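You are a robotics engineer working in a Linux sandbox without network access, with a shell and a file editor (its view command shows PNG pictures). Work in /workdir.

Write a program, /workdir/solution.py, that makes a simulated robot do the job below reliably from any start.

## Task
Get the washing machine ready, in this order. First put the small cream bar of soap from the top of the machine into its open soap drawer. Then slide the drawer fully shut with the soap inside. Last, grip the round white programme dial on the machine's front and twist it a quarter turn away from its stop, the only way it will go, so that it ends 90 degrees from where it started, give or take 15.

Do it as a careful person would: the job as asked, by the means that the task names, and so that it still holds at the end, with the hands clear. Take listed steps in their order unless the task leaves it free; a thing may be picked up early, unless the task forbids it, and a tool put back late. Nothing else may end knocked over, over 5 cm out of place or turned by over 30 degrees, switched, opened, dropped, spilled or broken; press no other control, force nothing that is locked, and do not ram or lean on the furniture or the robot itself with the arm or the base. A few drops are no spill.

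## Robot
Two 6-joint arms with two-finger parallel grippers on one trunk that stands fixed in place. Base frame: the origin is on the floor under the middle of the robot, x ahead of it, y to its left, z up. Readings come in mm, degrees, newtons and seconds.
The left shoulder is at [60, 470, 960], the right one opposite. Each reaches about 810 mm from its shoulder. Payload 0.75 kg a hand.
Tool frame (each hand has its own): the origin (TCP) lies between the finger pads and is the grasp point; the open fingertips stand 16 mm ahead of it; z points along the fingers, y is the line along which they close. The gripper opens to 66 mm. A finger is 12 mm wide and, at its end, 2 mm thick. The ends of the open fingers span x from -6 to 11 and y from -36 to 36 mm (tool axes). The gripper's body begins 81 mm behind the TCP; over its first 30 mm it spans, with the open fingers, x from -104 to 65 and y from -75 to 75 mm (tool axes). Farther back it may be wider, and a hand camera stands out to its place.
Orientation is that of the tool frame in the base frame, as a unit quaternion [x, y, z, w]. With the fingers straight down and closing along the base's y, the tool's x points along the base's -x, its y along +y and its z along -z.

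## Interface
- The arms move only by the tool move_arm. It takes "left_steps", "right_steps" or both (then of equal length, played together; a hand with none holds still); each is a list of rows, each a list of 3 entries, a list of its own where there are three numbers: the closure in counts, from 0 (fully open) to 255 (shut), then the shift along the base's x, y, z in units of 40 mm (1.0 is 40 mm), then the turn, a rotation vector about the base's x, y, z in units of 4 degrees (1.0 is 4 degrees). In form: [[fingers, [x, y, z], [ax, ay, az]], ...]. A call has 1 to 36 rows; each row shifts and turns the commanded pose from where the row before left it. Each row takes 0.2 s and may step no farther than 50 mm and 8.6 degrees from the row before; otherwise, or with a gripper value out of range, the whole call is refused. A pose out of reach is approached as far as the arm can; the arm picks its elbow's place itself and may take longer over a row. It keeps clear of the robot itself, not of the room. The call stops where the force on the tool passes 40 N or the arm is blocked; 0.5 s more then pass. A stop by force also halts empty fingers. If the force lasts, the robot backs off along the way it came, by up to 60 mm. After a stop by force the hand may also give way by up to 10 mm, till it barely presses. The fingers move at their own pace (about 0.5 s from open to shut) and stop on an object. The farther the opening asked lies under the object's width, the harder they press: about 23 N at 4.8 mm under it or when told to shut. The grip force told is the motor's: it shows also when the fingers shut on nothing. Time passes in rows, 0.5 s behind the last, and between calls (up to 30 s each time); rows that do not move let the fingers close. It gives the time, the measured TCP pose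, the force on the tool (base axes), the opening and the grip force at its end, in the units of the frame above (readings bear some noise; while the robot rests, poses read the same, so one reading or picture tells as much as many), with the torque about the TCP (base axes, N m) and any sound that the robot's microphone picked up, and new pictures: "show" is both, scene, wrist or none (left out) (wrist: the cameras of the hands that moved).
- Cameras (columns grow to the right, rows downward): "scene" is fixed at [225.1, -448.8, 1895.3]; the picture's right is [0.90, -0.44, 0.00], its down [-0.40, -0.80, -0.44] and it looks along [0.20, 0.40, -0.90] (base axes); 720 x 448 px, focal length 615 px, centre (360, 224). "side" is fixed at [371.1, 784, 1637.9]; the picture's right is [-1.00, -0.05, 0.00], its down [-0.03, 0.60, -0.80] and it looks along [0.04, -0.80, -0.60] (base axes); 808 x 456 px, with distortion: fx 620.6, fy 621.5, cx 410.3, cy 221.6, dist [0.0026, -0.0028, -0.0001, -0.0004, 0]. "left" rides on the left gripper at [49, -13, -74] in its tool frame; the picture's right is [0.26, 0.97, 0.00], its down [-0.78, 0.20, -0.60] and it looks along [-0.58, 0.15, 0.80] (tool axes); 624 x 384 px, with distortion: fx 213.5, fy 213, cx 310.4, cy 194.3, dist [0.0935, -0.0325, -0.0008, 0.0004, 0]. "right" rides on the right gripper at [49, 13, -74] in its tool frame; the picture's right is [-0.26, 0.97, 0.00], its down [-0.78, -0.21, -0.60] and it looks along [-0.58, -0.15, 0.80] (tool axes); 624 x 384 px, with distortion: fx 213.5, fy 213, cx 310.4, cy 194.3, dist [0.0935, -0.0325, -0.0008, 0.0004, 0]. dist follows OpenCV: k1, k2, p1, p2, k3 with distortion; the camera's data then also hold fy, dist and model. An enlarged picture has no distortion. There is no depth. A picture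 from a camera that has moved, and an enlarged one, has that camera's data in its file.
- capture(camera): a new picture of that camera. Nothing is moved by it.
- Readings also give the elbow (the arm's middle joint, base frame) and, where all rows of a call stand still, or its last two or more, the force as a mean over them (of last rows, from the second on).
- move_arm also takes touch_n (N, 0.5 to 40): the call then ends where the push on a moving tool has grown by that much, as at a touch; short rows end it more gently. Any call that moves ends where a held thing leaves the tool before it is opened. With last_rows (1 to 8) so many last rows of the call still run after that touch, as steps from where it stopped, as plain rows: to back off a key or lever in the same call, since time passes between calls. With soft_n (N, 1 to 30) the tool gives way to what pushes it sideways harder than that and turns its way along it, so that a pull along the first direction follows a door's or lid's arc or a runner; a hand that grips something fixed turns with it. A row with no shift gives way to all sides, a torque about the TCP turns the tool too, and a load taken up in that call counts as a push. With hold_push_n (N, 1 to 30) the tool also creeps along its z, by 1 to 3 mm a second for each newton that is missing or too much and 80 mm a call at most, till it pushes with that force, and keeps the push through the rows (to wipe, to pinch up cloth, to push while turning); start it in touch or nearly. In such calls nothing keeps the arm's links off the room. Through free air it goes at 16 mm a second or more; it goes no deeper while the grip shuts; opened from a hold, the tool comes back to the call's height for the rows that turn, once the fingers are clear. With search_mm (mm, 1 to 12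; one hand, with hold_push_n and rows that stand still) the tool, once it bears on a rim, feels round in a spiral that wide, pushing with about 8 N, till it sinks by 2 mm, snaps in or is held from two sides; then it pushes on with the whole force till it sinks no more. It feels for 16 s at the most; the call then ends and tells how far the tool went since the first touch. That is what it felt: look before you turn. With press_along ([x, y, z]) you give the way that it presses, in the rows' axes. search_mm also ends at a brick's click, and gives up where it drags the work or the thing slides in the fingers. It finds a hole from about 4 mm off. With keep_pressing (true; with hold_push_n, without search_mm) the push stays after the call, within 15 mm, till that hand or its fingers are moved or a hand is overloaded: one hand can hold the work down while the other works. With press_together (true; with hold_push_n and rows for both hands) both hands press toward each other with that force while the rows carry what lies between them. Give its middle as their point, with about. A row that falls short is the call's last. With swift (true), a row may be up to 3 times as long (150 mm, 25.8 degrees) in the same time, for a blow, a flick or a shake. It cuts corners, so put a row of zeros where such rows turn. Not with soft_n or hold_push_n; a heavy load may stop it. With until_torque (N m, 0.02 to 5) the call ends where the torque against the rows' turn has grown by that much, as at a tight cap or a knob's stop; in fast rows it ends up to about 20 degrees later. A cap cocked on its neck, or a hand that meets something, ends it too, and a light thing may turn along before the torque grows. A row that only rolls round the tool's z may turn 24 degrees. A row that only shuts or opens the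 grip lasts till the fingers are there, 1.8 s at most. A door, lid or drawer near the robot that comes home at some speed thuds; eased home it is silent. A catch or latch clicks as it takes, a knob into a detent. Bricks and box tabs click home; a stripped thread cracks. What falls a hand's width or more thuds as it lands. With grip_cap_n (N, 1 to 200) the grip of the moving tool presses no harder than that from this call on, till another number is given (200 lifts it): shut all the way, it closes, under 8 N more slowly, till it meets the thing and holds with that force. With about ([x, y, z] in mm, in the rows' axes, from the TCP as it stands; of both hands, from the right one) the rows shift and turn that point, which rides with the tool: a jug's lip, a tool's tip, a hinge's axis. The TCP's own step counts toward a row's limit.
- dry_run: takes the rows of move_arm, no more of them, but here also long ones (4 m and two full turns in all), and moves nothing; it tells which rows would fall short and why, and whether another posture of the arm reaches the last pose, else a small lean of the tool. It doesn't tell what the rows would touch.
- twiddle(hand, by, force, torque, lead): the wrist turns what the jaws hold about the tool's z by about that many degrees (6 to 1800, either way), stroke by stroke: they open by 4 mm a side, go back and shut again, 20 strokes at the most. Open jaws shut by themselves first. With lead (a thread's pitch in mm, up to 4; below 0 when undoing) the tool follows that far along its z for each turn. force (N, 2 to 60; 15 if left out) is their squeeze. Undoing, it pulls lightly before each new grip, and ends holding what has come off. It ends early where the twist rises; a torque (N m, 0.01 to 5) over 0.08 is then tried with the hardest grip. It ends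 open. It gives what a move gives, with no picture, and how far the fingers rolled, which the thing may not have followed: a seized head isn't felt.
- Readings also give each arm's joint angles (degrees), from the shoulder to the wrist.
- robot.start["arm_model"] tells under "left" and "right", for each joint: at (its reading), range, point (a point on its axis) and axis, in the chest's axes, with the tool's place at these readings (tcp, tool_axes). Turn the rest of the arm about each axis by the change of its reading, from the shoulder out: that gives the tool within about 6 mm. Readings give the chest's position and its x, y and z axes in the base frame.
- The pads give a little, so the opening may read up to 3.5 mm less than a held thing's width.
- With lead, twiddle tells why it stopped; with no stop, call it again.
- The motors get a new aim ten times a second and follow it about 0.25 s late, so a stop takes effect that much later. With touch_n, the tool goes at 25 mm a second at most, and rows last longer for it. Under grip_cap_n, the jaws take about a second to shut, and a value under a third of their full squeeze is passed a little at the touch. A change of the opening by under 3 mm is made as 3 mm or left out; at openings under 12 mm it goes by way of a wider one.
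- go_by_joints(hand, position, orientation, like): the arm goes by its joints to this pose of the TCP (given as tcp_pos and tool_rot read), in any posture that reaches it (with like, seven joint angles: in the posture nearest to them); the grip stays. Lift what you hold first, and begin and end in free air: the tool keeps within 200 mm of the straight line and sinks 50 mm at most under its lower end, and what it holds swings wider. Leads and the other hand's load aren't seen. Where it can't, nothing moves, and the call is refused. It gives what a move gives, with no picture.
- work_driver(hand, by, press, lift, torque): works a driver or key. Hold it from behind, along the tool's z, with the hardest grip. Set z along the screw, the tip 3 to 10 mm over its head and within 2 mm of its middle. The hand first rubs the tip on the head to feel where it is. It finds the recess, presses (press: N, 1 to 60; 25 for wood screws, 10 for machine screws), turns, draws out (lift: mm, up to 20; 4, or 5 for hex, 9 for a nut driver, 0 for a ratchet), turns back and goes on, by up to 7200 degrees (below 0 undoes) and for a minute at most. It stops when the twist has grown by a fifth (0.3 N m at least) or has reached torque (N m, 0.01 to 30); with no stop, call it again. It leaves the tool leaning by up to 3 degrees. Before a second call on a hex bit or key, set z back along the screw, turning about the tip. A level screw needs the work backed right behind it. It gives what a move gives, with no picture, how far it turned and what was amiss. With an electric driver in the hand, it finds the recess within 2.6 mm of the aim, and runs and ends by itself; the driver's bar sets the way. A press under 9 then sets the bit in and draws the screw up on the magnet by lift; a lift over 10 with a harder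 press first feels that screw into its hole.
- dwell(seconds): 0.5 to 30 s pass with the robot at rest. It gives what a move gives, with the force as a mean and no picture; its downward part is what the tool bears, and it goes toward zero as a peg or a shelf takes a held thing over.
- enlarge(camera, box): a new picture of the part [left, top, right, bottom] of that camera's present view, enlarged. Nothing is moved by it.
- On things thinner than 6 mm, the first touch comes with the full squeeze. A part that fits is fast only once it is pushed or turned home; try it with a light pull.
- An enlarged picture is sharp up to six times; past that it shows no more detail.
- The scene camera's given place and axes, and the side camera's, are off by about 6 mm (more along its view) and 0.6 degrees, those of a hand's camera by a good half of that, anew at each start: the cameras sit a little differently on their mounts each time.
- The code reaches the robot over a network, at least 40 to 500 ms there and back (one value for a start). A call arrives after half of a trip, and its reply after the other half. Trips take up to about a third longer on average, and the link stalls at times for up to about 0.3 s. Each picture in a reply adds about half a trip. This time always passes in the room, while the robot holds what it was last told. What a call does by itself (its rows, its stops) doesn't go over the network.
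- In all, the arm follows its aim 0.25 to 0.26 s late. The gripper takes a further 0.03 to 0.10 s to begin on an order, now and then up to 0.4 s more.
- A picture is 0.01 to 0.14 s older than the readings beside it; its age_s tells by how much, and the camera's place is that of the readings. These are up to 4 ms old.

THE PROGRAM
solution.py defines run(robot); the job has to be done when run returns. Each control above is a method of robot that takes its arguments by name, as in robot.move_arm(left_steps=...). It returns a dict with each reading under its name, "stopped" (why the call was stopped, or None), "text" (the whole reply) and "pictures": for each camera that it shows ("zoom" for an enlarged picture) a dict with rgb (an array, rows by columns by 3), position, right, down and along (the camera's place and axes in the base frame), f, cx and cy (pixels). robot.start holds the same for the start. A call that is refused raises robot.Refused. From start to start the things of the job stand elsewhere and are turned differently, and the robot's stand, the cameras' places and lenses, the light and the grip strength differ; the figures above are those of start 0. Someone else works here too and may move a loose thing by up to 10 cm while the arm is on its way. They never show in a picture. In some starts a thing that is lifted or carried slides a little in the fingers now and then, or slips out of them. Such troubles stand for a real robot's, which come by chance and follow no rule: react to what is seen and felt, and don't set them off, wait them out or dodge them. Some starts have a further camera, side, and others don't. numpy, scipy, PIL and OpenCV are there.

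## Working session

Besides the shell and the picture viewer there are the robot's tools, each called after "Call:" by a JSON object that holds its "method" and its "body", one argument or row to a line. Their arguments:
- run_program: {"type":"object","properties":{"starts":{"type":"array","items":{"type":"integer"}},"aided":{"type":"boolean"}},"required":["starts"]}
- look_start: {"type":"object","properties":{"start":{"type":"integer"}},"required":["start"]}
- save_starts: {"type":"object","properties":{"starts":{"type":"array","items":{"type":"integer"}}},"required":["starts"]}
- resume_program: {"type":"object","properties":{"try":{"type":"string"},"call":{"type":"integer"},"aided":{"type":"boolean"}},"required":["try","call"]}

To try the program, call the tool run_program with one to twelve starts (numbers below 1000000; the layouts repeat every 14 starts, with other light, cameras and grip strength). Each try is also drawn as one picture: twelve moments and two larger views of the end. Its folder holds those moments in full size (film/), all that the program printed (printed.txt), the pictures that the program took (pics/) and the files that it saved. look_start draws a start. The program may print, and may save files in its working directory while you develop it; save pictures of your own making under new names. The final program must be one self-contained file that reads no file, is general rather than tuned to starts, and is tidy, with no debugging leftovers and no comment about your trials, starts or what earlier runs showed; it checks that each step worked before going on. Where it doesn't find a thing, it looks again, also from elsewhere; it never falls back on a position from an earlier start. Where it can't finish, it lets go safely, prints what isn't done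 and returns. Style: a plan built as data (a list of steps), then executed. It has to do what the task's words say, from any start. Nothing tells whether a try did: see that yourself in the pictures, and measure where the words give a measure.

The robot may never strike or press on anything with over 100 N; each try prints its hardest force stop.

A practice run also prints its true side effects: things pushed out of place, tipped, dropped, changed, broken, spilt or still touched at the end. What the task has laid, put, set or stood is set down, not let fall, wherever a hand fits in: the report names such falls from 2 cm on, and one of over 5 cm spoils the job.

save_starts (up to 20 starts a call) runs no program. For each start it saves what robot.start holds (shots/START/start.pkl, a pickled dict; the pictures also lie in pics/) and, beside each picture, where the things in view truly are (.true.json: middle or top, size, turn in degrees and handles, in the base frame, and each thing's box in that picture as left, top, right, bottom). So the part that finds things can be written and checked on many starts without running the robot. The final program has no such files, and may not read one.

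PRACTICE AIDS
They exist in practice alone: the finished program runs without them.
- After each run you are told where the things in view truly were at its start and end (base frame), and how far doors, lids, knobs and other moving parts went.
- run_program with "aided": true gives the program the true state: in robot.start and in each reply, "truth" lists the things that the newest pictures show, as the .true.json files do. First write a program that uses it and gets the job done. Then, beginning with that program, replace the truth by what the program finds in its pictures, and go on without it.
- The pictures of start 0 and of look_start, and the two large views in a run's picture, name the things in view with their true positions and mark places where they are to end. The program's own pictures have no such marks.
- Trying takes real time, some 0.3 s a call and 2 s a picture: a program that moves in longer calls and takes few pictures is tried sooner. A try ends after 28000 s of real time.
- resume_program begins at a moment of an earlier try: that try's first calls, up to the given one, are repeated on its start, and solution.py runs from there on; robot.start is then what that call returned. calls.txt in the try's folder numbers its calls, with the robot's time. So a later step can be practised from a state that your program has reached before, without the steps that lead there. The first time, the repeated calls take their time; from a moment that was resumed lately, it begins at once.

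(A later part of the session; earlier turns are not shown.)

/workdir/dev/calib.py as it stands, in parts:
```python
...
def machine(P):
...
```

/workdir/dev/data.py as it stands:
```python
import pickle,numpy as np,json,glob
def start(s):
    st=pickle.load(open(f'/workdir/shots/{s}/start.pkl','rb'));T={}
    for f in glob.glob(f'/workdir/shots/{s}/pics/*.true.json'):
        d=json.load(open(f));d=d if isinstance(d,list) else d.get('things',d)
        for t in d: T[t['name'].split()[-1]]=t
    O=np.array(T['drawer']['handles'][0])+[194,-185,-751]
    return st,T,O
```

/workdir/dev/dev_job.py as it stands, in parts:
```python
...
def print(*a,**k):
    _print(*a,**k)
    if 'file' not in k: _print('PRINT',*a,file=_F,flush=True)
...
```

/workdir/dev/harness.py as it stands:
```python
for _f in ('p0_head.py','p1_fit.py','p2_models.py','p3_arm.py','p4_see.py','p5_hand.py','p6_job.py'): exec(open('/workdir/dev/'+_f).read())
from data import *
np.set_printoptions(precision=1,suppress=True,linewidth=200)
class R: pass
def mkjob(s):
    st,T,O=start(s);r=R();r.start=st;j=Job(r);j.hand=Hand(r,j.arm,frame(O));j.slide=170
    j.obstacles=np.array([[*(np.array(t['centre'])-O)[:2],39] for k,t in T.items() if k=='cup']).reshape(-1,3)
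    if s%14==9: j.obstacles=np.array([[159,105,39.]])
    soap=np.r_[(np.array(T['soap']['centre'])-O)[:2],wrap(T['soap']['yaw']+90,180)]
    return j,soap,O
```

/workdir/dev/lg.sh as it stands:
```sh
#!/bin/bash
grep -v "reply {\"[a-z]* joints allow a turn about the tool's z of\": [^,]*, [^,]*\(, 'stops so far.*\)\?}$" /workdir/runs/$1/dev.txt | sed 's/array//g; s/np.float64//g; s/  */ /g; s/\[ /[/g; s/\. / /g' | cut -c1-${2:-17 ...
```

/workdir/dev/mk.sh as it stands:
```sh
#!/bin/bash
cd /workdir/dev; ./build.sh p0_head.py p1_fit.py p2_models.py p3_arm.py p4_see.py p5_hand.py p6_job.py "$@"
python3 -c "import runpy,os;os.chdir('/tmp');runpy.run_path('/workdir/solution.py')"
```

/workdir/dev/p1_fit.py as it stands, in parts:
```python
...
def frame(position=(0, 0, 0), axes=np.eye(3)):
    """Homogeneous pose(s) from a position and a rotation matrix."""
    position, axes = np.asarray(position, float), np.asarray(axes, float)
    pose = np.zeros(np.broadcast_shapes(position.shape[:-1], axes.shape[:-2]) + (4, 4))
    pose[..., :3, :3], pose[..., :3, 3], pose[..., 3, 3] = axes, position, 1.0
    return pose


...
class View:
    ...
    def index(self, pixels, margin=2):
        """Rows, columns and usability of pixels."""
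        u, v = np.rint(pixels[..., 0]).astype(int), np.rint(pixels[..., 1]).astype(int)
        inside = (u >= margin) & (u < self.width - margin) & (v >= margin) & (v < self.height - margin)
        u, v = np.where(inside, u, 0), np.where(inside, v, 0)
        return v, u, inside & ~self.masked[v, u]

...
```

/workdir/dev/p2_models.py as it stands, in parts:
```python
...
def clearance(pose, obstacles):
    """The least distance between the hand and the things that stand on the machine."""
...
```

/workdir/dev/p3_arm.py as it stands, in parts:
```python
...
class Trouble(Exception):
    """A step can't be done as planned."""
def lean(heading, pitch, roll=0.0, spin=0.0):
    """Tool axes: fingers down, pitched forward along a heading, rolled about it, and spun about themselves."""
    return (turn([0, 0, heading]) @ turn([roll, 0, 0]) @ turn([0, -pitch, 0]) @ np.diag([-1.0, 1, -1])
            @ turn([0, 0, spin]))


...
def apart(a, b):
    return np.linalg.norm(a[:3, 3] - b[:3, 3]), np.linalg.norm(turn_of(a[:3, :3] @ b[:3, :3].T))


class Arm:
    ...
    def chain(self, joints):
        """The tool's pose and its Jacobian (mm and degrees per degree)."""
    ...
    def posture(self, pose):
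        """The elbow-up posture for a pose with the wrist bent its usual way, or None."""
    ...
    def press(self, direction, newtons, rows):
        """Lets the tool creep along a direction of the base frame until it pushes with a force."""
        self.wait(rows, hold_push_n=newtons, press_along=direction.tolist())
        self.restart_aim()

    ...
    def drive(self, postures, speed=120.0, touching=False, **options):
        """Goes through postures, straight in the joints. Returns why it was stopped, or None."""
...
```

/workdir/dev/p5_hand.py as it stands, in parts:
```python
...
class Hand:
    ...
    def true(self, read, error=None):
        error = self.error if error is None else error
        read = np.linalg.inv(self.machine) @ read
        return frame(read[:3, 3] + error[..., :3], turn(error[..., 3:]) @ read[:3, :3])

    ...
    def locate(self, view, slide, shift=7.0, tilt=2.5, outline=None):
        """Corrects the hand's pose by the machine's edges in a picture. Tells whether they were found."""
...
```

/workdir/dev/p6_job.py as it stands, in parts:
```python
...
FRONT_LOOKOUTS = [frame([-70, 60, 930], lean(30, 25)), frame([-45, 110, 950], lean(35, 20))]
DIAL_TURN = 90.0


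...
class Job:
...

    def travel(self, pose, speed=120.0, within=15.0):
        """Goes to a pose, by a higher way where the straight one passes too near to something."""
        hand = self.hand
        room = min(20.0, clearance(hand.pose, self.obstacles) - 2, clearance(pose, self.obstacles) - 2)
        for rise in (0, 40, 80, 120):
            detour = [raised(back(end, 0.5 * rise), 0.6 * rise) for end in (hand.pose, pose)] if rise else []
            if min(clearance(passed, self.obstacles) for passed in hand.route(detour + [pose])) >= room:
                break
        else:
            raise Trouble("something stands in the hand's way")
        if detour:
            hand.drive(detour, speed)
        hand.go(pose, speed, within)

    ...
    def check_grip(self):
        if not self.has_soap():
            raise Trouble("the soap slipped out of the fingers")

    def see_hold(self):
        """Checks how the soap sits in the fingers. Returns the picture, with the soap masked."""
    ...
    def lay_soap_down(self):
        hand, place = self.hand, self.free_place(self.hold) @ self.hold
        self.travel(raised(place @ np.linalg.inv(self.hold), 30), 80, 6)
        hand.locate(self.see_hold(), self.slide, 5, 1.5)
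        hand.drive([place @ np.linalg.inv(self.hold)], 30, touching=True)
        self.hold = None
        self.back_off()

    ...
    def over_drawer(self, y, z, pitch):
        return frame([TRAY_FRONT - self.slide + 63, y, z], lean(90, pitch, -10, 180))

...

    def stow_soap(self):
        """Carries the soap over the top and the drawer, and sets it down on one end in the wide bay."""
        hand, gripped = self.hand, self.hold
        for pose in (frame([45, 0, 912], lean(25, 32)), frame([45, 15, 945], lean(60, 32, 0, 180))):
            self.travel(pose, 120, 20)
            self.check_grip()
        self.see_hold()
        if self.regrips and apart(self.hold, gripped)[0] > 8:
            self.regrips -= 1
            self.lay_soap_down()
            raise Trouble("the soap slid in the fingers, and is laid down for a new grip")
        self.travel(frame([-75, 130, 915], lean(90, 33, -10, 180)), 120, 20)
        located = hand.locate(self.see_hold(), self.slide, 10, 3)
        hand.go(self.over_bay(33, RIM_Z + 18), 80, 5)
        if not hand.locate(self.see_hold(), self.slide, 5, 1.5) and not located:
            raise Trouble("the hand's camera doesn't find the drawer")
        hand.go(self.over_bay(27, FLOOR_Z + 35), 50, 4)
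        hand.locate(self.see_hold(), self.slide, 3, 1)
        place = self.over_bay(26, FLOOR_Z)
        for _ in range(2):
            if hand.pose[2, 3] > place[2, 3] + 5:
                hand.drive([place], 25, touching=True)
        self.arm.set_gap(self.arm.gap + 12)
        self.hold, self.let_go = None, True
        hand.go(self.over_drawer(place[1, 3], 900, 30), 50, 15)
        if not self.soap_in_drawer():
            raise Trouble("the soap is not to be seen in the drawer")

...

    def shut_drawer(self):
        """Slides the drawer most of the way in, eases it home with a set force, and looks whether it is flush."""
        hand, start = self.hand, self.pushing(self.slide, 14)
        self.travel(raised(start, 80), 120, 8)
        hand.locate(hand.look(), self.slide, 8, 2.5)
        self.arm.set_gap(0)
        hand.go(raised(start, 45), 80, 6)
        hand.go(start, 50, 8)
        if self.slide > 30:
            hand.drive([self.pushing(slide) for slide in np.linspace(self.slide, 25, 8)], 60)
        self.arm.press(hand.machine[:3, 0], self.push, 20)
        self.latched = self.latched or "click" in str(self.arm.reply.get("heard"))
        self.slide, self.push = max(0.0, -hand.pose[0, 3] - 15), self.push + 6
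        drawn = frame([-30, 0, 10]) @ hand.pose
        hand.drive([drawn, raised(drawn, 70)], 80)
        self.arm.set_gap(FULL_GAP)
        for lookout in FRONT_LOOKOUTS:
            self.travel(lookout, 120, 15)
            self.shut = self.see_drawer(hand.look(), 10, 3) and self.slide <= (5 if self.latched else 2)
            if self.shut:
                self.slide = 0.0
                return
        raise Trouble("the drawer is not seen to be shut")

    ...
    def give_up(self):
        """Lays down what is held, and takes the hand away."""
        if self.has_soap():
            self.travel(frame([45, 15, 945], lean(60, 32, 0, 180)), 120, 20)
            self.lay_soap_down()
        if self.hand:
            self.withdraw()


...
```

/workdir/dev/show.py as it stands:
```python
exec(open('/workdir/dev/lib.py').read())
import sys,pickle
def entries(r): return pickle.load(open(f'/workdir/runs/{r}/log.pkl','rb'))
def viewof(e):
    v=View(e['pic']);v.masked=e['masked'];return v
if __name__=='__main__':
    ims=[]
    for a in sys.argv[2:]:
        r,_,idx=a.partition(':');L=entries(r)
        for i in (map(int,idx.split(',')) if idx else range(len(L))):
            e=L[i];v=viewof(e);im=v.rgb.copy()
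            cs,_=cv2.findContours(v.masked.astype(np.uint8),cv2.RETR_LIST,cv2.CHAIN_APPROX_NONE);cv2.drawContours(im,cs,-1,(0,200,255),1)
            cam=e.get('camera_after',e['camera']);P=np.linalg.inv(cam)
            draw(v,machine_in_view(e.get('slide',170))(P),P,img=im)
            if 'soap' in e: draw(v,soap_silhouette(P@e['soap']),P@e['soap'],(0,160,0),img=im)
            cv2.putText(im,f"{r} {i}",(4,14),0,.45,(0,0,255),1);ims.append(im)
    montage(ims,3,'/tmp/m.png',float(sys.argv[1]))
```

View /workdir/runs/014_start12/film.png

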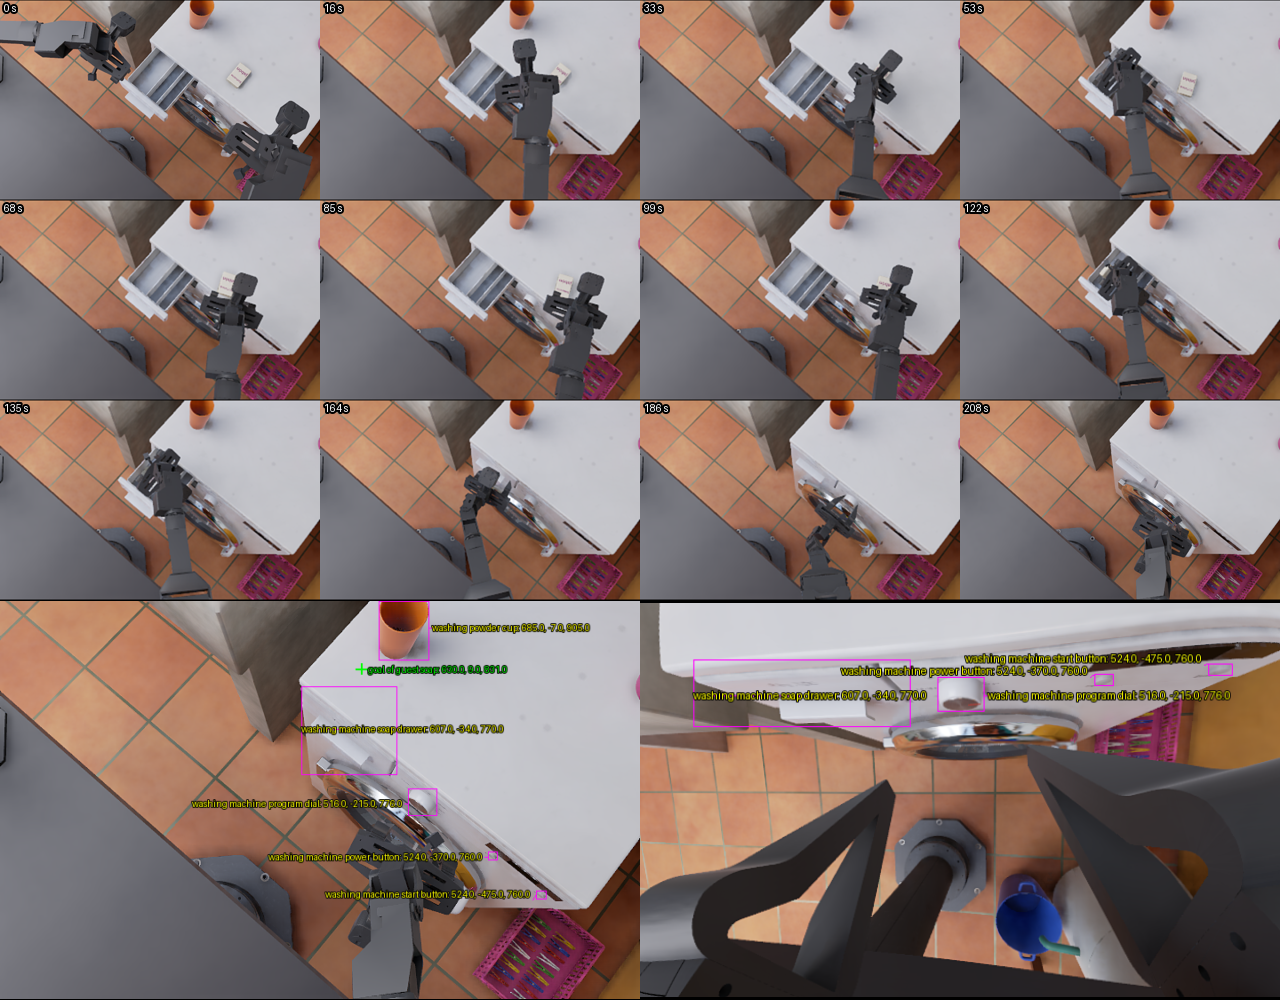

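```bash
cd /workdir/dev; for r in ../runs/013_* ../runs/014_*; do r=$(basename $r); echo "$r: $(./lg.sh $r 200 | grep -B2 '^ press' | sed 's/ q \[[^]]*\]//; s/reply//' | cut -c1-110 | tr '\n' '|')"; done; for r in 013_start0 013_start8 014_start11; do ./lg.sh $r 200 | grep -v "^look" | sed -n '/put the soap/,/shut the/p' | tail -14; done
```

```text
013_start0:  drive [-40 140 806.] err [-5.3 7.4 0.4] 2.0 deg F [-10 -15 6.] st 496 t 97.2 |  {'heard': 'click'}| press 8.0 tcp [524.1 -22 806.2] F [-25 -22.3 10.3] t 101.9|
013_start1:  drive [-40 140 806.] err [-3.3 2.7 -3.7] 1.0 deg F [-9 -11 7.] st 462 t 129.4 |  {'heard': 'click'}| press 8.0 tcp [466.2 -27.5 799.8] F [-12.3 -10.3 7.4] t 134.3|
013_start8:  drive [-40 140 806.] err [-4.5 -0.8 -6.2] 1.1 deg F [-9 -12 6.] st 465 t 103.6 |  {'heard': 'click'}| press 8.0 tcp [469.5 -29.5 802.4] F [-19.8 -20.3 10.5] t 108.3|
013_start9:  drive [-40 140 806.] err [-3.3 1.5 -1.8] 0.5 deg F [-11 -12 7.] st 488 t 123.1 |  {'heard': 'click'}| press 8.0 tcp [515.5 -26.1 799.3] F [-24.6 -21.1 11.3] t 128.0|
014_start10:  drive [-40 140 806.] err [-4.7 7.5 -1.1] 2.1 deg F [-9 -12 7.] st 487 t 85.8 |  {'heard': 'click'}| press 8.0 tcp [515 -15.9 805.6] F [-10.6 -6.9 7.1] t 90.3|
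014_start11:  drive [-40 140 806.] err [0.7 -2.7 -3.2] 0.8 deg F [-8 -12 8.] st 416 t 101.9 |  {'heard': 'click'}| press 8.0 tcp [466.8 -79.4 802.8] F [-16.7 -15 9.1] t 106.6|
014_start12:  drive [-40 140 806.] err [-2.5 -1.1 -9.2] 1.4 deg F [-10 -10 7.] st 456 t 155.2 |  {'heard': 'click'}| press 8.0 tcp [513.4 -80.2 793 ] F [-21.9 -16.9 9.9] t 159.9|
014_start13:  drive [-40 140 806.] err [-3.4 1 -3 ] 0.9 deg F [-12 -14 8.] st 486 t 97.2 |  {'heard': 'click'}| press 8.0 tcp [514.6 -22.1 803.1] F [-15 -11 7.8] t 101.9|
014_start15:  drive [-40 140 806.] err [-1.7 1.9 -0.6] 0.4 deg F [-6 -9 6.] st 462 t 150.4 |  {'heard': 'click'}| press 8.0 tcp [466.2 -27.7 801.6] F [-15.7 -17.1 10.5] t 155.3|
014_start2:  drive [-40 140 806.] err [-4.3 0.4 -5.5] 0.7 deg F [-10 -10 6.] st 477 t 101.2 |  {'heard': 'click', 'stopped in row 17 (right hand)': 'the force on the tool passed its limit at 40 N (the re| press 8.0 tcp [547.3 -62 802.9] F [6.4 6.2 -1.1] t 105.4|
014_start4:  drive [-40 140 806.] err [-7.8 0.1 -6.1] 1.9 deg F [-9 -12 6.] st 467 t 88.6 |  {'heard': 'click'}| press 8.0 tcp [459.6 -22.5 800.2] F [-17.1 -17 9.9] t 93.2|
014_start7:  drive [-40 140 806.] err [-2.5 3.8 1.7] 0.6 deg F [-9 -10 6.] st 488 t 102.7 |  {'heard': 'click'}| press 8.0 tcp [520.3 -27.6 805.4] F [-18.3 -16.9 8.7] t 107.3|
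 drive [-84.7 215.3 894 ] err [0 0.3 -0.2] 0.5 deg q [49 47 56 19 52 129.] F [-17 -21 -2.] st 561 t 62.4 
 hold [-3.9 0.8 18.8] sup 0.71 ang 49.9 soap est [-80.7 223 876.6] true (([-83., 224., 876.]), -90.0, 74)
 locate True [-2.4 0.5 6.5 3.3 -3.1 0.6] sup 0.82 n 141
 drive [-84.7 215.3 836.2] err [1.6 0.9 0 ] 0.1 deg q [50 54 51 12 53 133.] F [-19 -24 1.] st 568 t 66.8 
 hold [-4.3 0.8 18.5] sup 0.85 ang 48.9 soap est [-79.3 220.8 818.1] true (([-80., 221., 816.]), -89.0, 68)
 locate True [-2.2 1.6 6.1 3.7 -2.7 0.9] sup 0.72 n 130
 drive [-84.7 215.3 801.2] err [-1.5 -1.2 2.6] 0.6 deg q [51 56 54 12 49 134.] F [5 6 7.] st 568 t 71.7 
 drive [-84.7 215.3 900 ] err [1.9 -1.2 1.5] 0.3 deg q [50 48 51 14 57 133.] F [-2 -1 -9.] st 569 t 76.1 
 drive [-84.7 215 900 ] err [-3.8 0.2 -2.3] 0.4 deg q [50 47 52 14 57 134.] F [-17 -22 -1.] st 569 t 79.3 
 locate True [-3 1.7 6.2 3.5 -2.7 1.1] sup 0.83 n 163
 find_slide ((173.0), (0.5519866098331019))
 drawer True 173.0 true 173.4 (([-80., 223., 751.]), -90.0, 0)
 cream 1979
== shut the drawer
 drive [-85.7 215.3 891.1] err [-1.6 -0.4 -1.9] 0.5 deg q [53 37 73 22 39 127.] F [-13 -16 1.] st 520 t 66.3 
 hold [-3.1 0.7 15.9] sup 0.61 ang 51.3 soap est [-84.1 221.1 874.5] true (([-86., 223., 874.]), -90.0, 71)
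 locate True [-2.9 13.7 -1.4 -0.4 -1.8 -0.1] sup 0.76 n 121
 drive [-85.7 215.3 833 ] err [1.1 -1.9 1.8] 0.4 deg q [54 44 70 16 40 131.] F [-12 -17 1.] st 529 t 70.9 
 hold [-3.3 0.7 15.5] sup 0.97 ang 50.4 soap est [-81.2 217.8 820 ] true (([-80., 219., 819.]), -90.0, 66)
 locate True [-2.6 13.5 -1.3 -0.1 -1.9 -0.1] sup 0.65 n 114
 drive [-85.7 215.3 797.9] err [0.7 0.8 2.2] 0.6 deg q [54 48 69 15 37 132.] F [-8 -13 6.] st 530 t 76.3 
 drive [-85.7 215.3 900 ] err [0.2 1.2 -4.9] 0.4 deg q [53 39 68 17 46 132.] F [2 4 -7.] st 533 t 82.0 
 drive [-85.7 215 900 ] err [0.7 -1 1.1] 0.1 deg q [53 38 68 17 46 132.] F [14 19 -3.] st 532 t 84.9 
 locate True [-1.4 13.3 -1 -0.1 -1.7 -0.3] sup 0.81 n 161
 find_slide ((172.0), (0.5144521662113024))
 drawer True 172.0 true 172.4 (([-76., 225., 751.]), 89.0, 0)
 cream 1848
== shut the drawer
 drive [-84.7 215.3 891.2] err [-0.1 0.4 -0 ] 0.3 deg q [50 32 83 25 37 120.] F [-11 -14 1.] st 490 t 65.8 
 hold [-3.9 0.4 15.8] sup 0.58 ang 53.5 soap est [-81.5 221.2 876.4] true (([-81., 232., 870.]), -89.0, 67)
 locate True [-3 13.7 -3.5 -1.1 -1.3 -0.4] sup 0.83 n 134
 drive [-84.7 215.3 833.1] err [-0.8 -0.5 0.1] 0.3 deg q [50 37 84 21 34 123.] F [-2 -4 4.] st 487 t 70.4 
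 hold [-3.7 0.5 15.5] sup 0.92 ang 53.0 soap est [-82.6 218.3 817.2] true (([-83., 220., 816.]), -89.0, 62)
 locate True [-2.9 14.7 -3 -1.2 -1.4 -0.2] sup 0.72 n 124
 drive [-84.7 215.3 797.7] err [-0 0.2 2.8] 0.8 deg q [50 40 85 22 30 122.] F [-4 -4 7.] st 485 t 75.5 
 drive [-84.7 215.3 900 ] err [0.6 0 -1.8] 0.6 deg q [49 30 83 22 40 124.] F [-2 -1 -9.] st 489 t 80.6 
 drive [-84.7 215 900 ] err [0.6 2.4 2.9] 0.9 deg q [50 30 83 22 39 124.] F [15 15 -3.] st 489 t 83.2 
 locate True [-1.6 14 -3.2 -1.4 -1.2 -0.6] sup 0.78 n 179
 find_slide ((172.0), (0.5364051688440554))
 drawer True 172.0 true 172.5 (([-83., 223., 751.]), -88.0, 0)
 cream 1995
== shut the drawer
```

```bash
cd /workdir/dev && cat > t15.py <<'E'
exec(open('harness.py').read())
def route(h,poses):
    ps=[h.posture(p) for p in poses]
    if any(p is None for p in ps): return None
    return [h.true(h.arm.chain(a+s*(b-a))[0]) for a,b in zip(ps,ps[1:]) for s in np.linspace(0,1,11)]
for s in range(14):
    j,soap,O=mkjob(s);h=j.hand;out=[]
    for x,y in ((85,20),(70,15),(45,15),(70,-20)):
        P=[frame([x,y-15,912],lean(25,32)),frame([x,y,945],lean(60,32,0,180))];r=route(h,P)
        out.append('  --- ' if r is None else '%3.0f/%3.0f'%(min(clearance(p,j.obstacles) for p in r),max(map(h.stretch,r))))
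    out.append('|')
    for x,y,hd in ((10,100,65),(-10,85,65),(-40,70,70),(-75,100,80)):
        P=[frame([70,15,945],lean(60,32,0,180)),frame([x,y,935],lean(hd,33,-5,180)),frame([-85,205,915],lean(90,33,-10,180))];r=route(h,P)
        out.append('  --- ' if r is None else '%3.0f/%3.0f'%(min(clearance(p,j.obstacles) for p in r),max(map(h.stretch,r))))
    print('%2d'%s,O[:2],j.obstacles[:,:2].round(),*out)
E
python3 t15.py; grep "^look" ../runs/014_start13/dev.txt | cut -c1-60; python3 show.py 0.7 014_start13:6,7,8 013_start0:6,7,8
```

```text
 0 [ 526. -165.] [[159. 217.]] 126/571 134/556 141/535 168/543 | 115/556 131/556 141/556 144/556
 1 [ 476. -165.] [[159. 246.]] 155/528 162/513 169/492 197/499 | 131/516 144/516 152/516 153/516
 2 [ 576. -215.] [] inf/598 inf/583 inf/560 inf/573 | inf/583 inf/583 inf/583 inf/583
 3 [ 526. -165.] [[ 31. 175.]]  77/571  80/556  80/535 115/543 | -13/556  -2/556   7/556  12/556
 4 [ 476. -165.] [[ 49. 175.]]  75/528  80/513  82/492 115/499 |   1/516  13/516  24/516  30/516
 5 [ 476. -165.] [[159. 237.]] 146/528 154/514 160/493 188/499 | 126/516 140/516 148/516 151/516
 6 [ 476. -165.] [[ 53. 175.]]  74/528  80/513  83/492 115/499 |   4/516  17/516  27/516  34/516
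 7 [ 526. -165.] [[159. 243.]] 152/571 159/556 166/535 194/543 | 130/556 143/556 151/556 152/556
 8 [ 476. -165.] [[159. 102.]]  15/528  26/513  41/493  58/499 |  49/516  56/516  56/516  56/516
 9 [ 526. -165.] [[159. 105.]]  18/571  29/556  43/535  60/543 |  50/556  58/556  58/556  58/556
10 [ 526. -165.] [[ 30. 175.]]  77/571  80/556  80/535 115/543 | -13/556  -2/556   6/556  11/556
11 [ 476. -215.] [[159.  93.]]   7/508  18/493  34/471  49/482 |  44/493  50/493  50/493  50/493
12 [ 526. -215.] [[159. 208.]] 117/553 125/537 133/515 159/527 | 110/537 127/537 139/537 137/537
13 [ 526. -165.] [[ 58. 175.]]  74/571  80/556  83/535 115/543 |   8/556  22/556  32/556  39/556
look 0 look_round/attempt hand [ -61.3   42.5 1007.9] gap 66
look 1 find_soap/take_soap hand [ -57.4  -30.5 1026.8] gap 6
look 2 see_soap_again/close_in hand [ 57.6 -37.7 956.8] gap 
look 3 see_soap_again/close_in hand [ 71.   -1.6 908.1] gap 
look 4 see_soap_again/close_in hand [ 82.  27. 869.] gap 66.
look 5 see_hold/g hand [ 46.4  13.9 943.4] gap 46.9 mount [-
look 6 see_hold/g hand [-76.4 131.1 912.3] gap 46.9 mount [-
look 7 see_hold/g hand [-83.4 213.2 898.6] gap 46.9 mount [-
look 8 see_hold/g hand [-84.2 216.7 838.2] gap 46.9 mount [-
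look 9 soap_in_drawer/stow_soap hand [-86.  212.7 895.5] gap
look 10 shut_drawer/attempt hand [-198.8  140.5  888.8] gap 
look 11 shut_drawer/attempt hand [-65.5  56.  930.1] gap 65.
look 12 turn_dial/attempt hand [-72.8  -2.  809.2] gap 65.8 
look 13 see_dial/turn_dial hand [-53.2   0.4 776.8] gap 65.8
look 14 see_dial/turn_dial hand [-55.    0.7 778.3] gap 66.0
```

View /tmp/m.png

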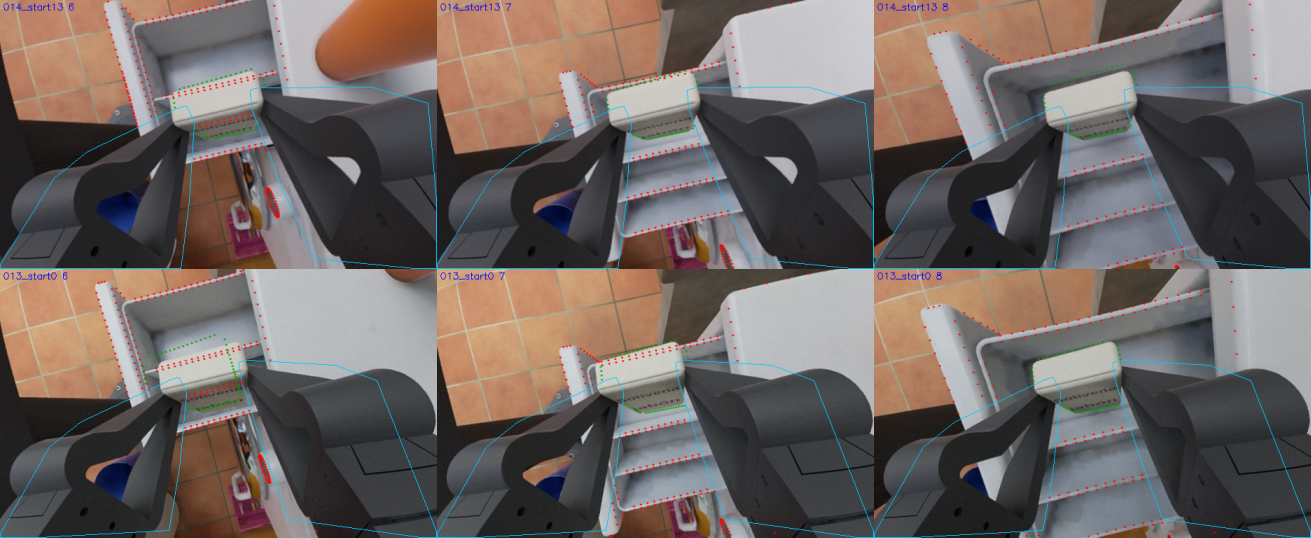

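```bash
cd /workdir/dev && python3 - <<'E'
s=open('p6_job.py').read()
s=s.replace('''DIAL_TURN = 90.0
''','''OVER_TOP = [frame([60, -5, 912], lean(25, 32)), frame([60, 10, 945], lean(60, 32, 0, 180))]
CROSSINGS = [frame([x, y, 935], lean(heading, 33, -5, 180))
             for x, y, heading in ((10, 100, 65), (-15, 90, 70), (-50, 95, 80), (-80, 110, 85))]
DIAL_TURN = 90.0
''')
a=s.index('    def stow_soap(self):');b=s.index('        located = hand.locate(')
s=s[:a]+'''    def cross_to_drawer(self):
        """Takes the soap from over the top to over the wide bay, as near to their common corner as there is room."""
        end = self.over_drawer(205, 915, 33)
        crossing = max(CROSSINGS, key=lambda pose: min(20.0, self.room_along([pose, end])))
        if self.room_along([crossing, end]) < 5 or self.hand.drive([crossing, end], 120):
            self.check_grip()
            self.travel(end, 120, 20)

    def stow_soap(self):
        """Carries the soap over the top and the drawer, and sets it down on one end in the wide bay."""
        hand, gripped = self.hand, self.hold
        for pose in OVER_TOP:
            self.travel(pose, 120, 20)
            self.check_grip()
        self.see_hold()
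        if self.regrips and apart(self.hold, gripped)[0] > 8:
            self.regrips -= 1
            self.lay_soap_down()
            raise Trouble("the soap slid in the fingers, and is laid down for a new grip")
        self.cross_to_drawer()
'''+s[b:]
s=s.replace('''    def travel(self, pose, speed=120.0, within=15.0):''','''    def room_along(self, poses):
        return min(clearance(passed, self.obstacles) for passed in self.hand.route(poses))

    def travel(self, pose, speed=120.0, within=15.0):''')
s=s.replace('''            if min(clearance(passed, self.obstacles) for passed in hand.route(detour + [pose])) >= room:''','''            if self.room_along(detour + [pose]) >= room:''')
s=s.replace('''            self.travel(frame([45, 15, 945], lean(60, 32, 0, 180)), 120, 20)
            self.lay''','''            self.travel(OVER_TOP[-1], 120, 20)
            self.lay''')
s=s.replace('''        self.arm.press(hand.machine[:3, 0], self.push, 20)
        self.latched = self.latched or "click" in str(self.arm.reply.get("heard"))
''','''        self.ease_home()
''')
s=s.replace('''    def shut_drawer(self):''','''    def ease_home(self):
        """Pushes with a set force until the drawer's catch clicks or the hand gets no farther."""
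        for rows in (9, 6, 6, 6):
            before = self.hand.pose[0, 3]
            self.arm.press(self.hand.machine[:3, 0], self.push, rows)
            self.latched = self.latched or "click" in str(self.arm.reply.get("heard"))
            if self.latched or self.hand.pose[0, 3] < before + 1:
                return

    def shut_drawer(self):''')
open('p6_job.py','w').write(s)
E
./mk.sh dev_log.py dev_job.py; cat > sm.sh <<'E'
#!/bin/bash
# summary of a batch
for r in /workdir/runs/$1_*; do r=$(basename $r); echo "$r: $(./lg.sh $r 200 | grep -E "$2" | sed 's/ q \[[^]]*\]//; s/reply//' | cut -c1-${3:-110} | tr '\n' '|')"; done
E
chmod +x sm.sh
```

```text
(no output)
```

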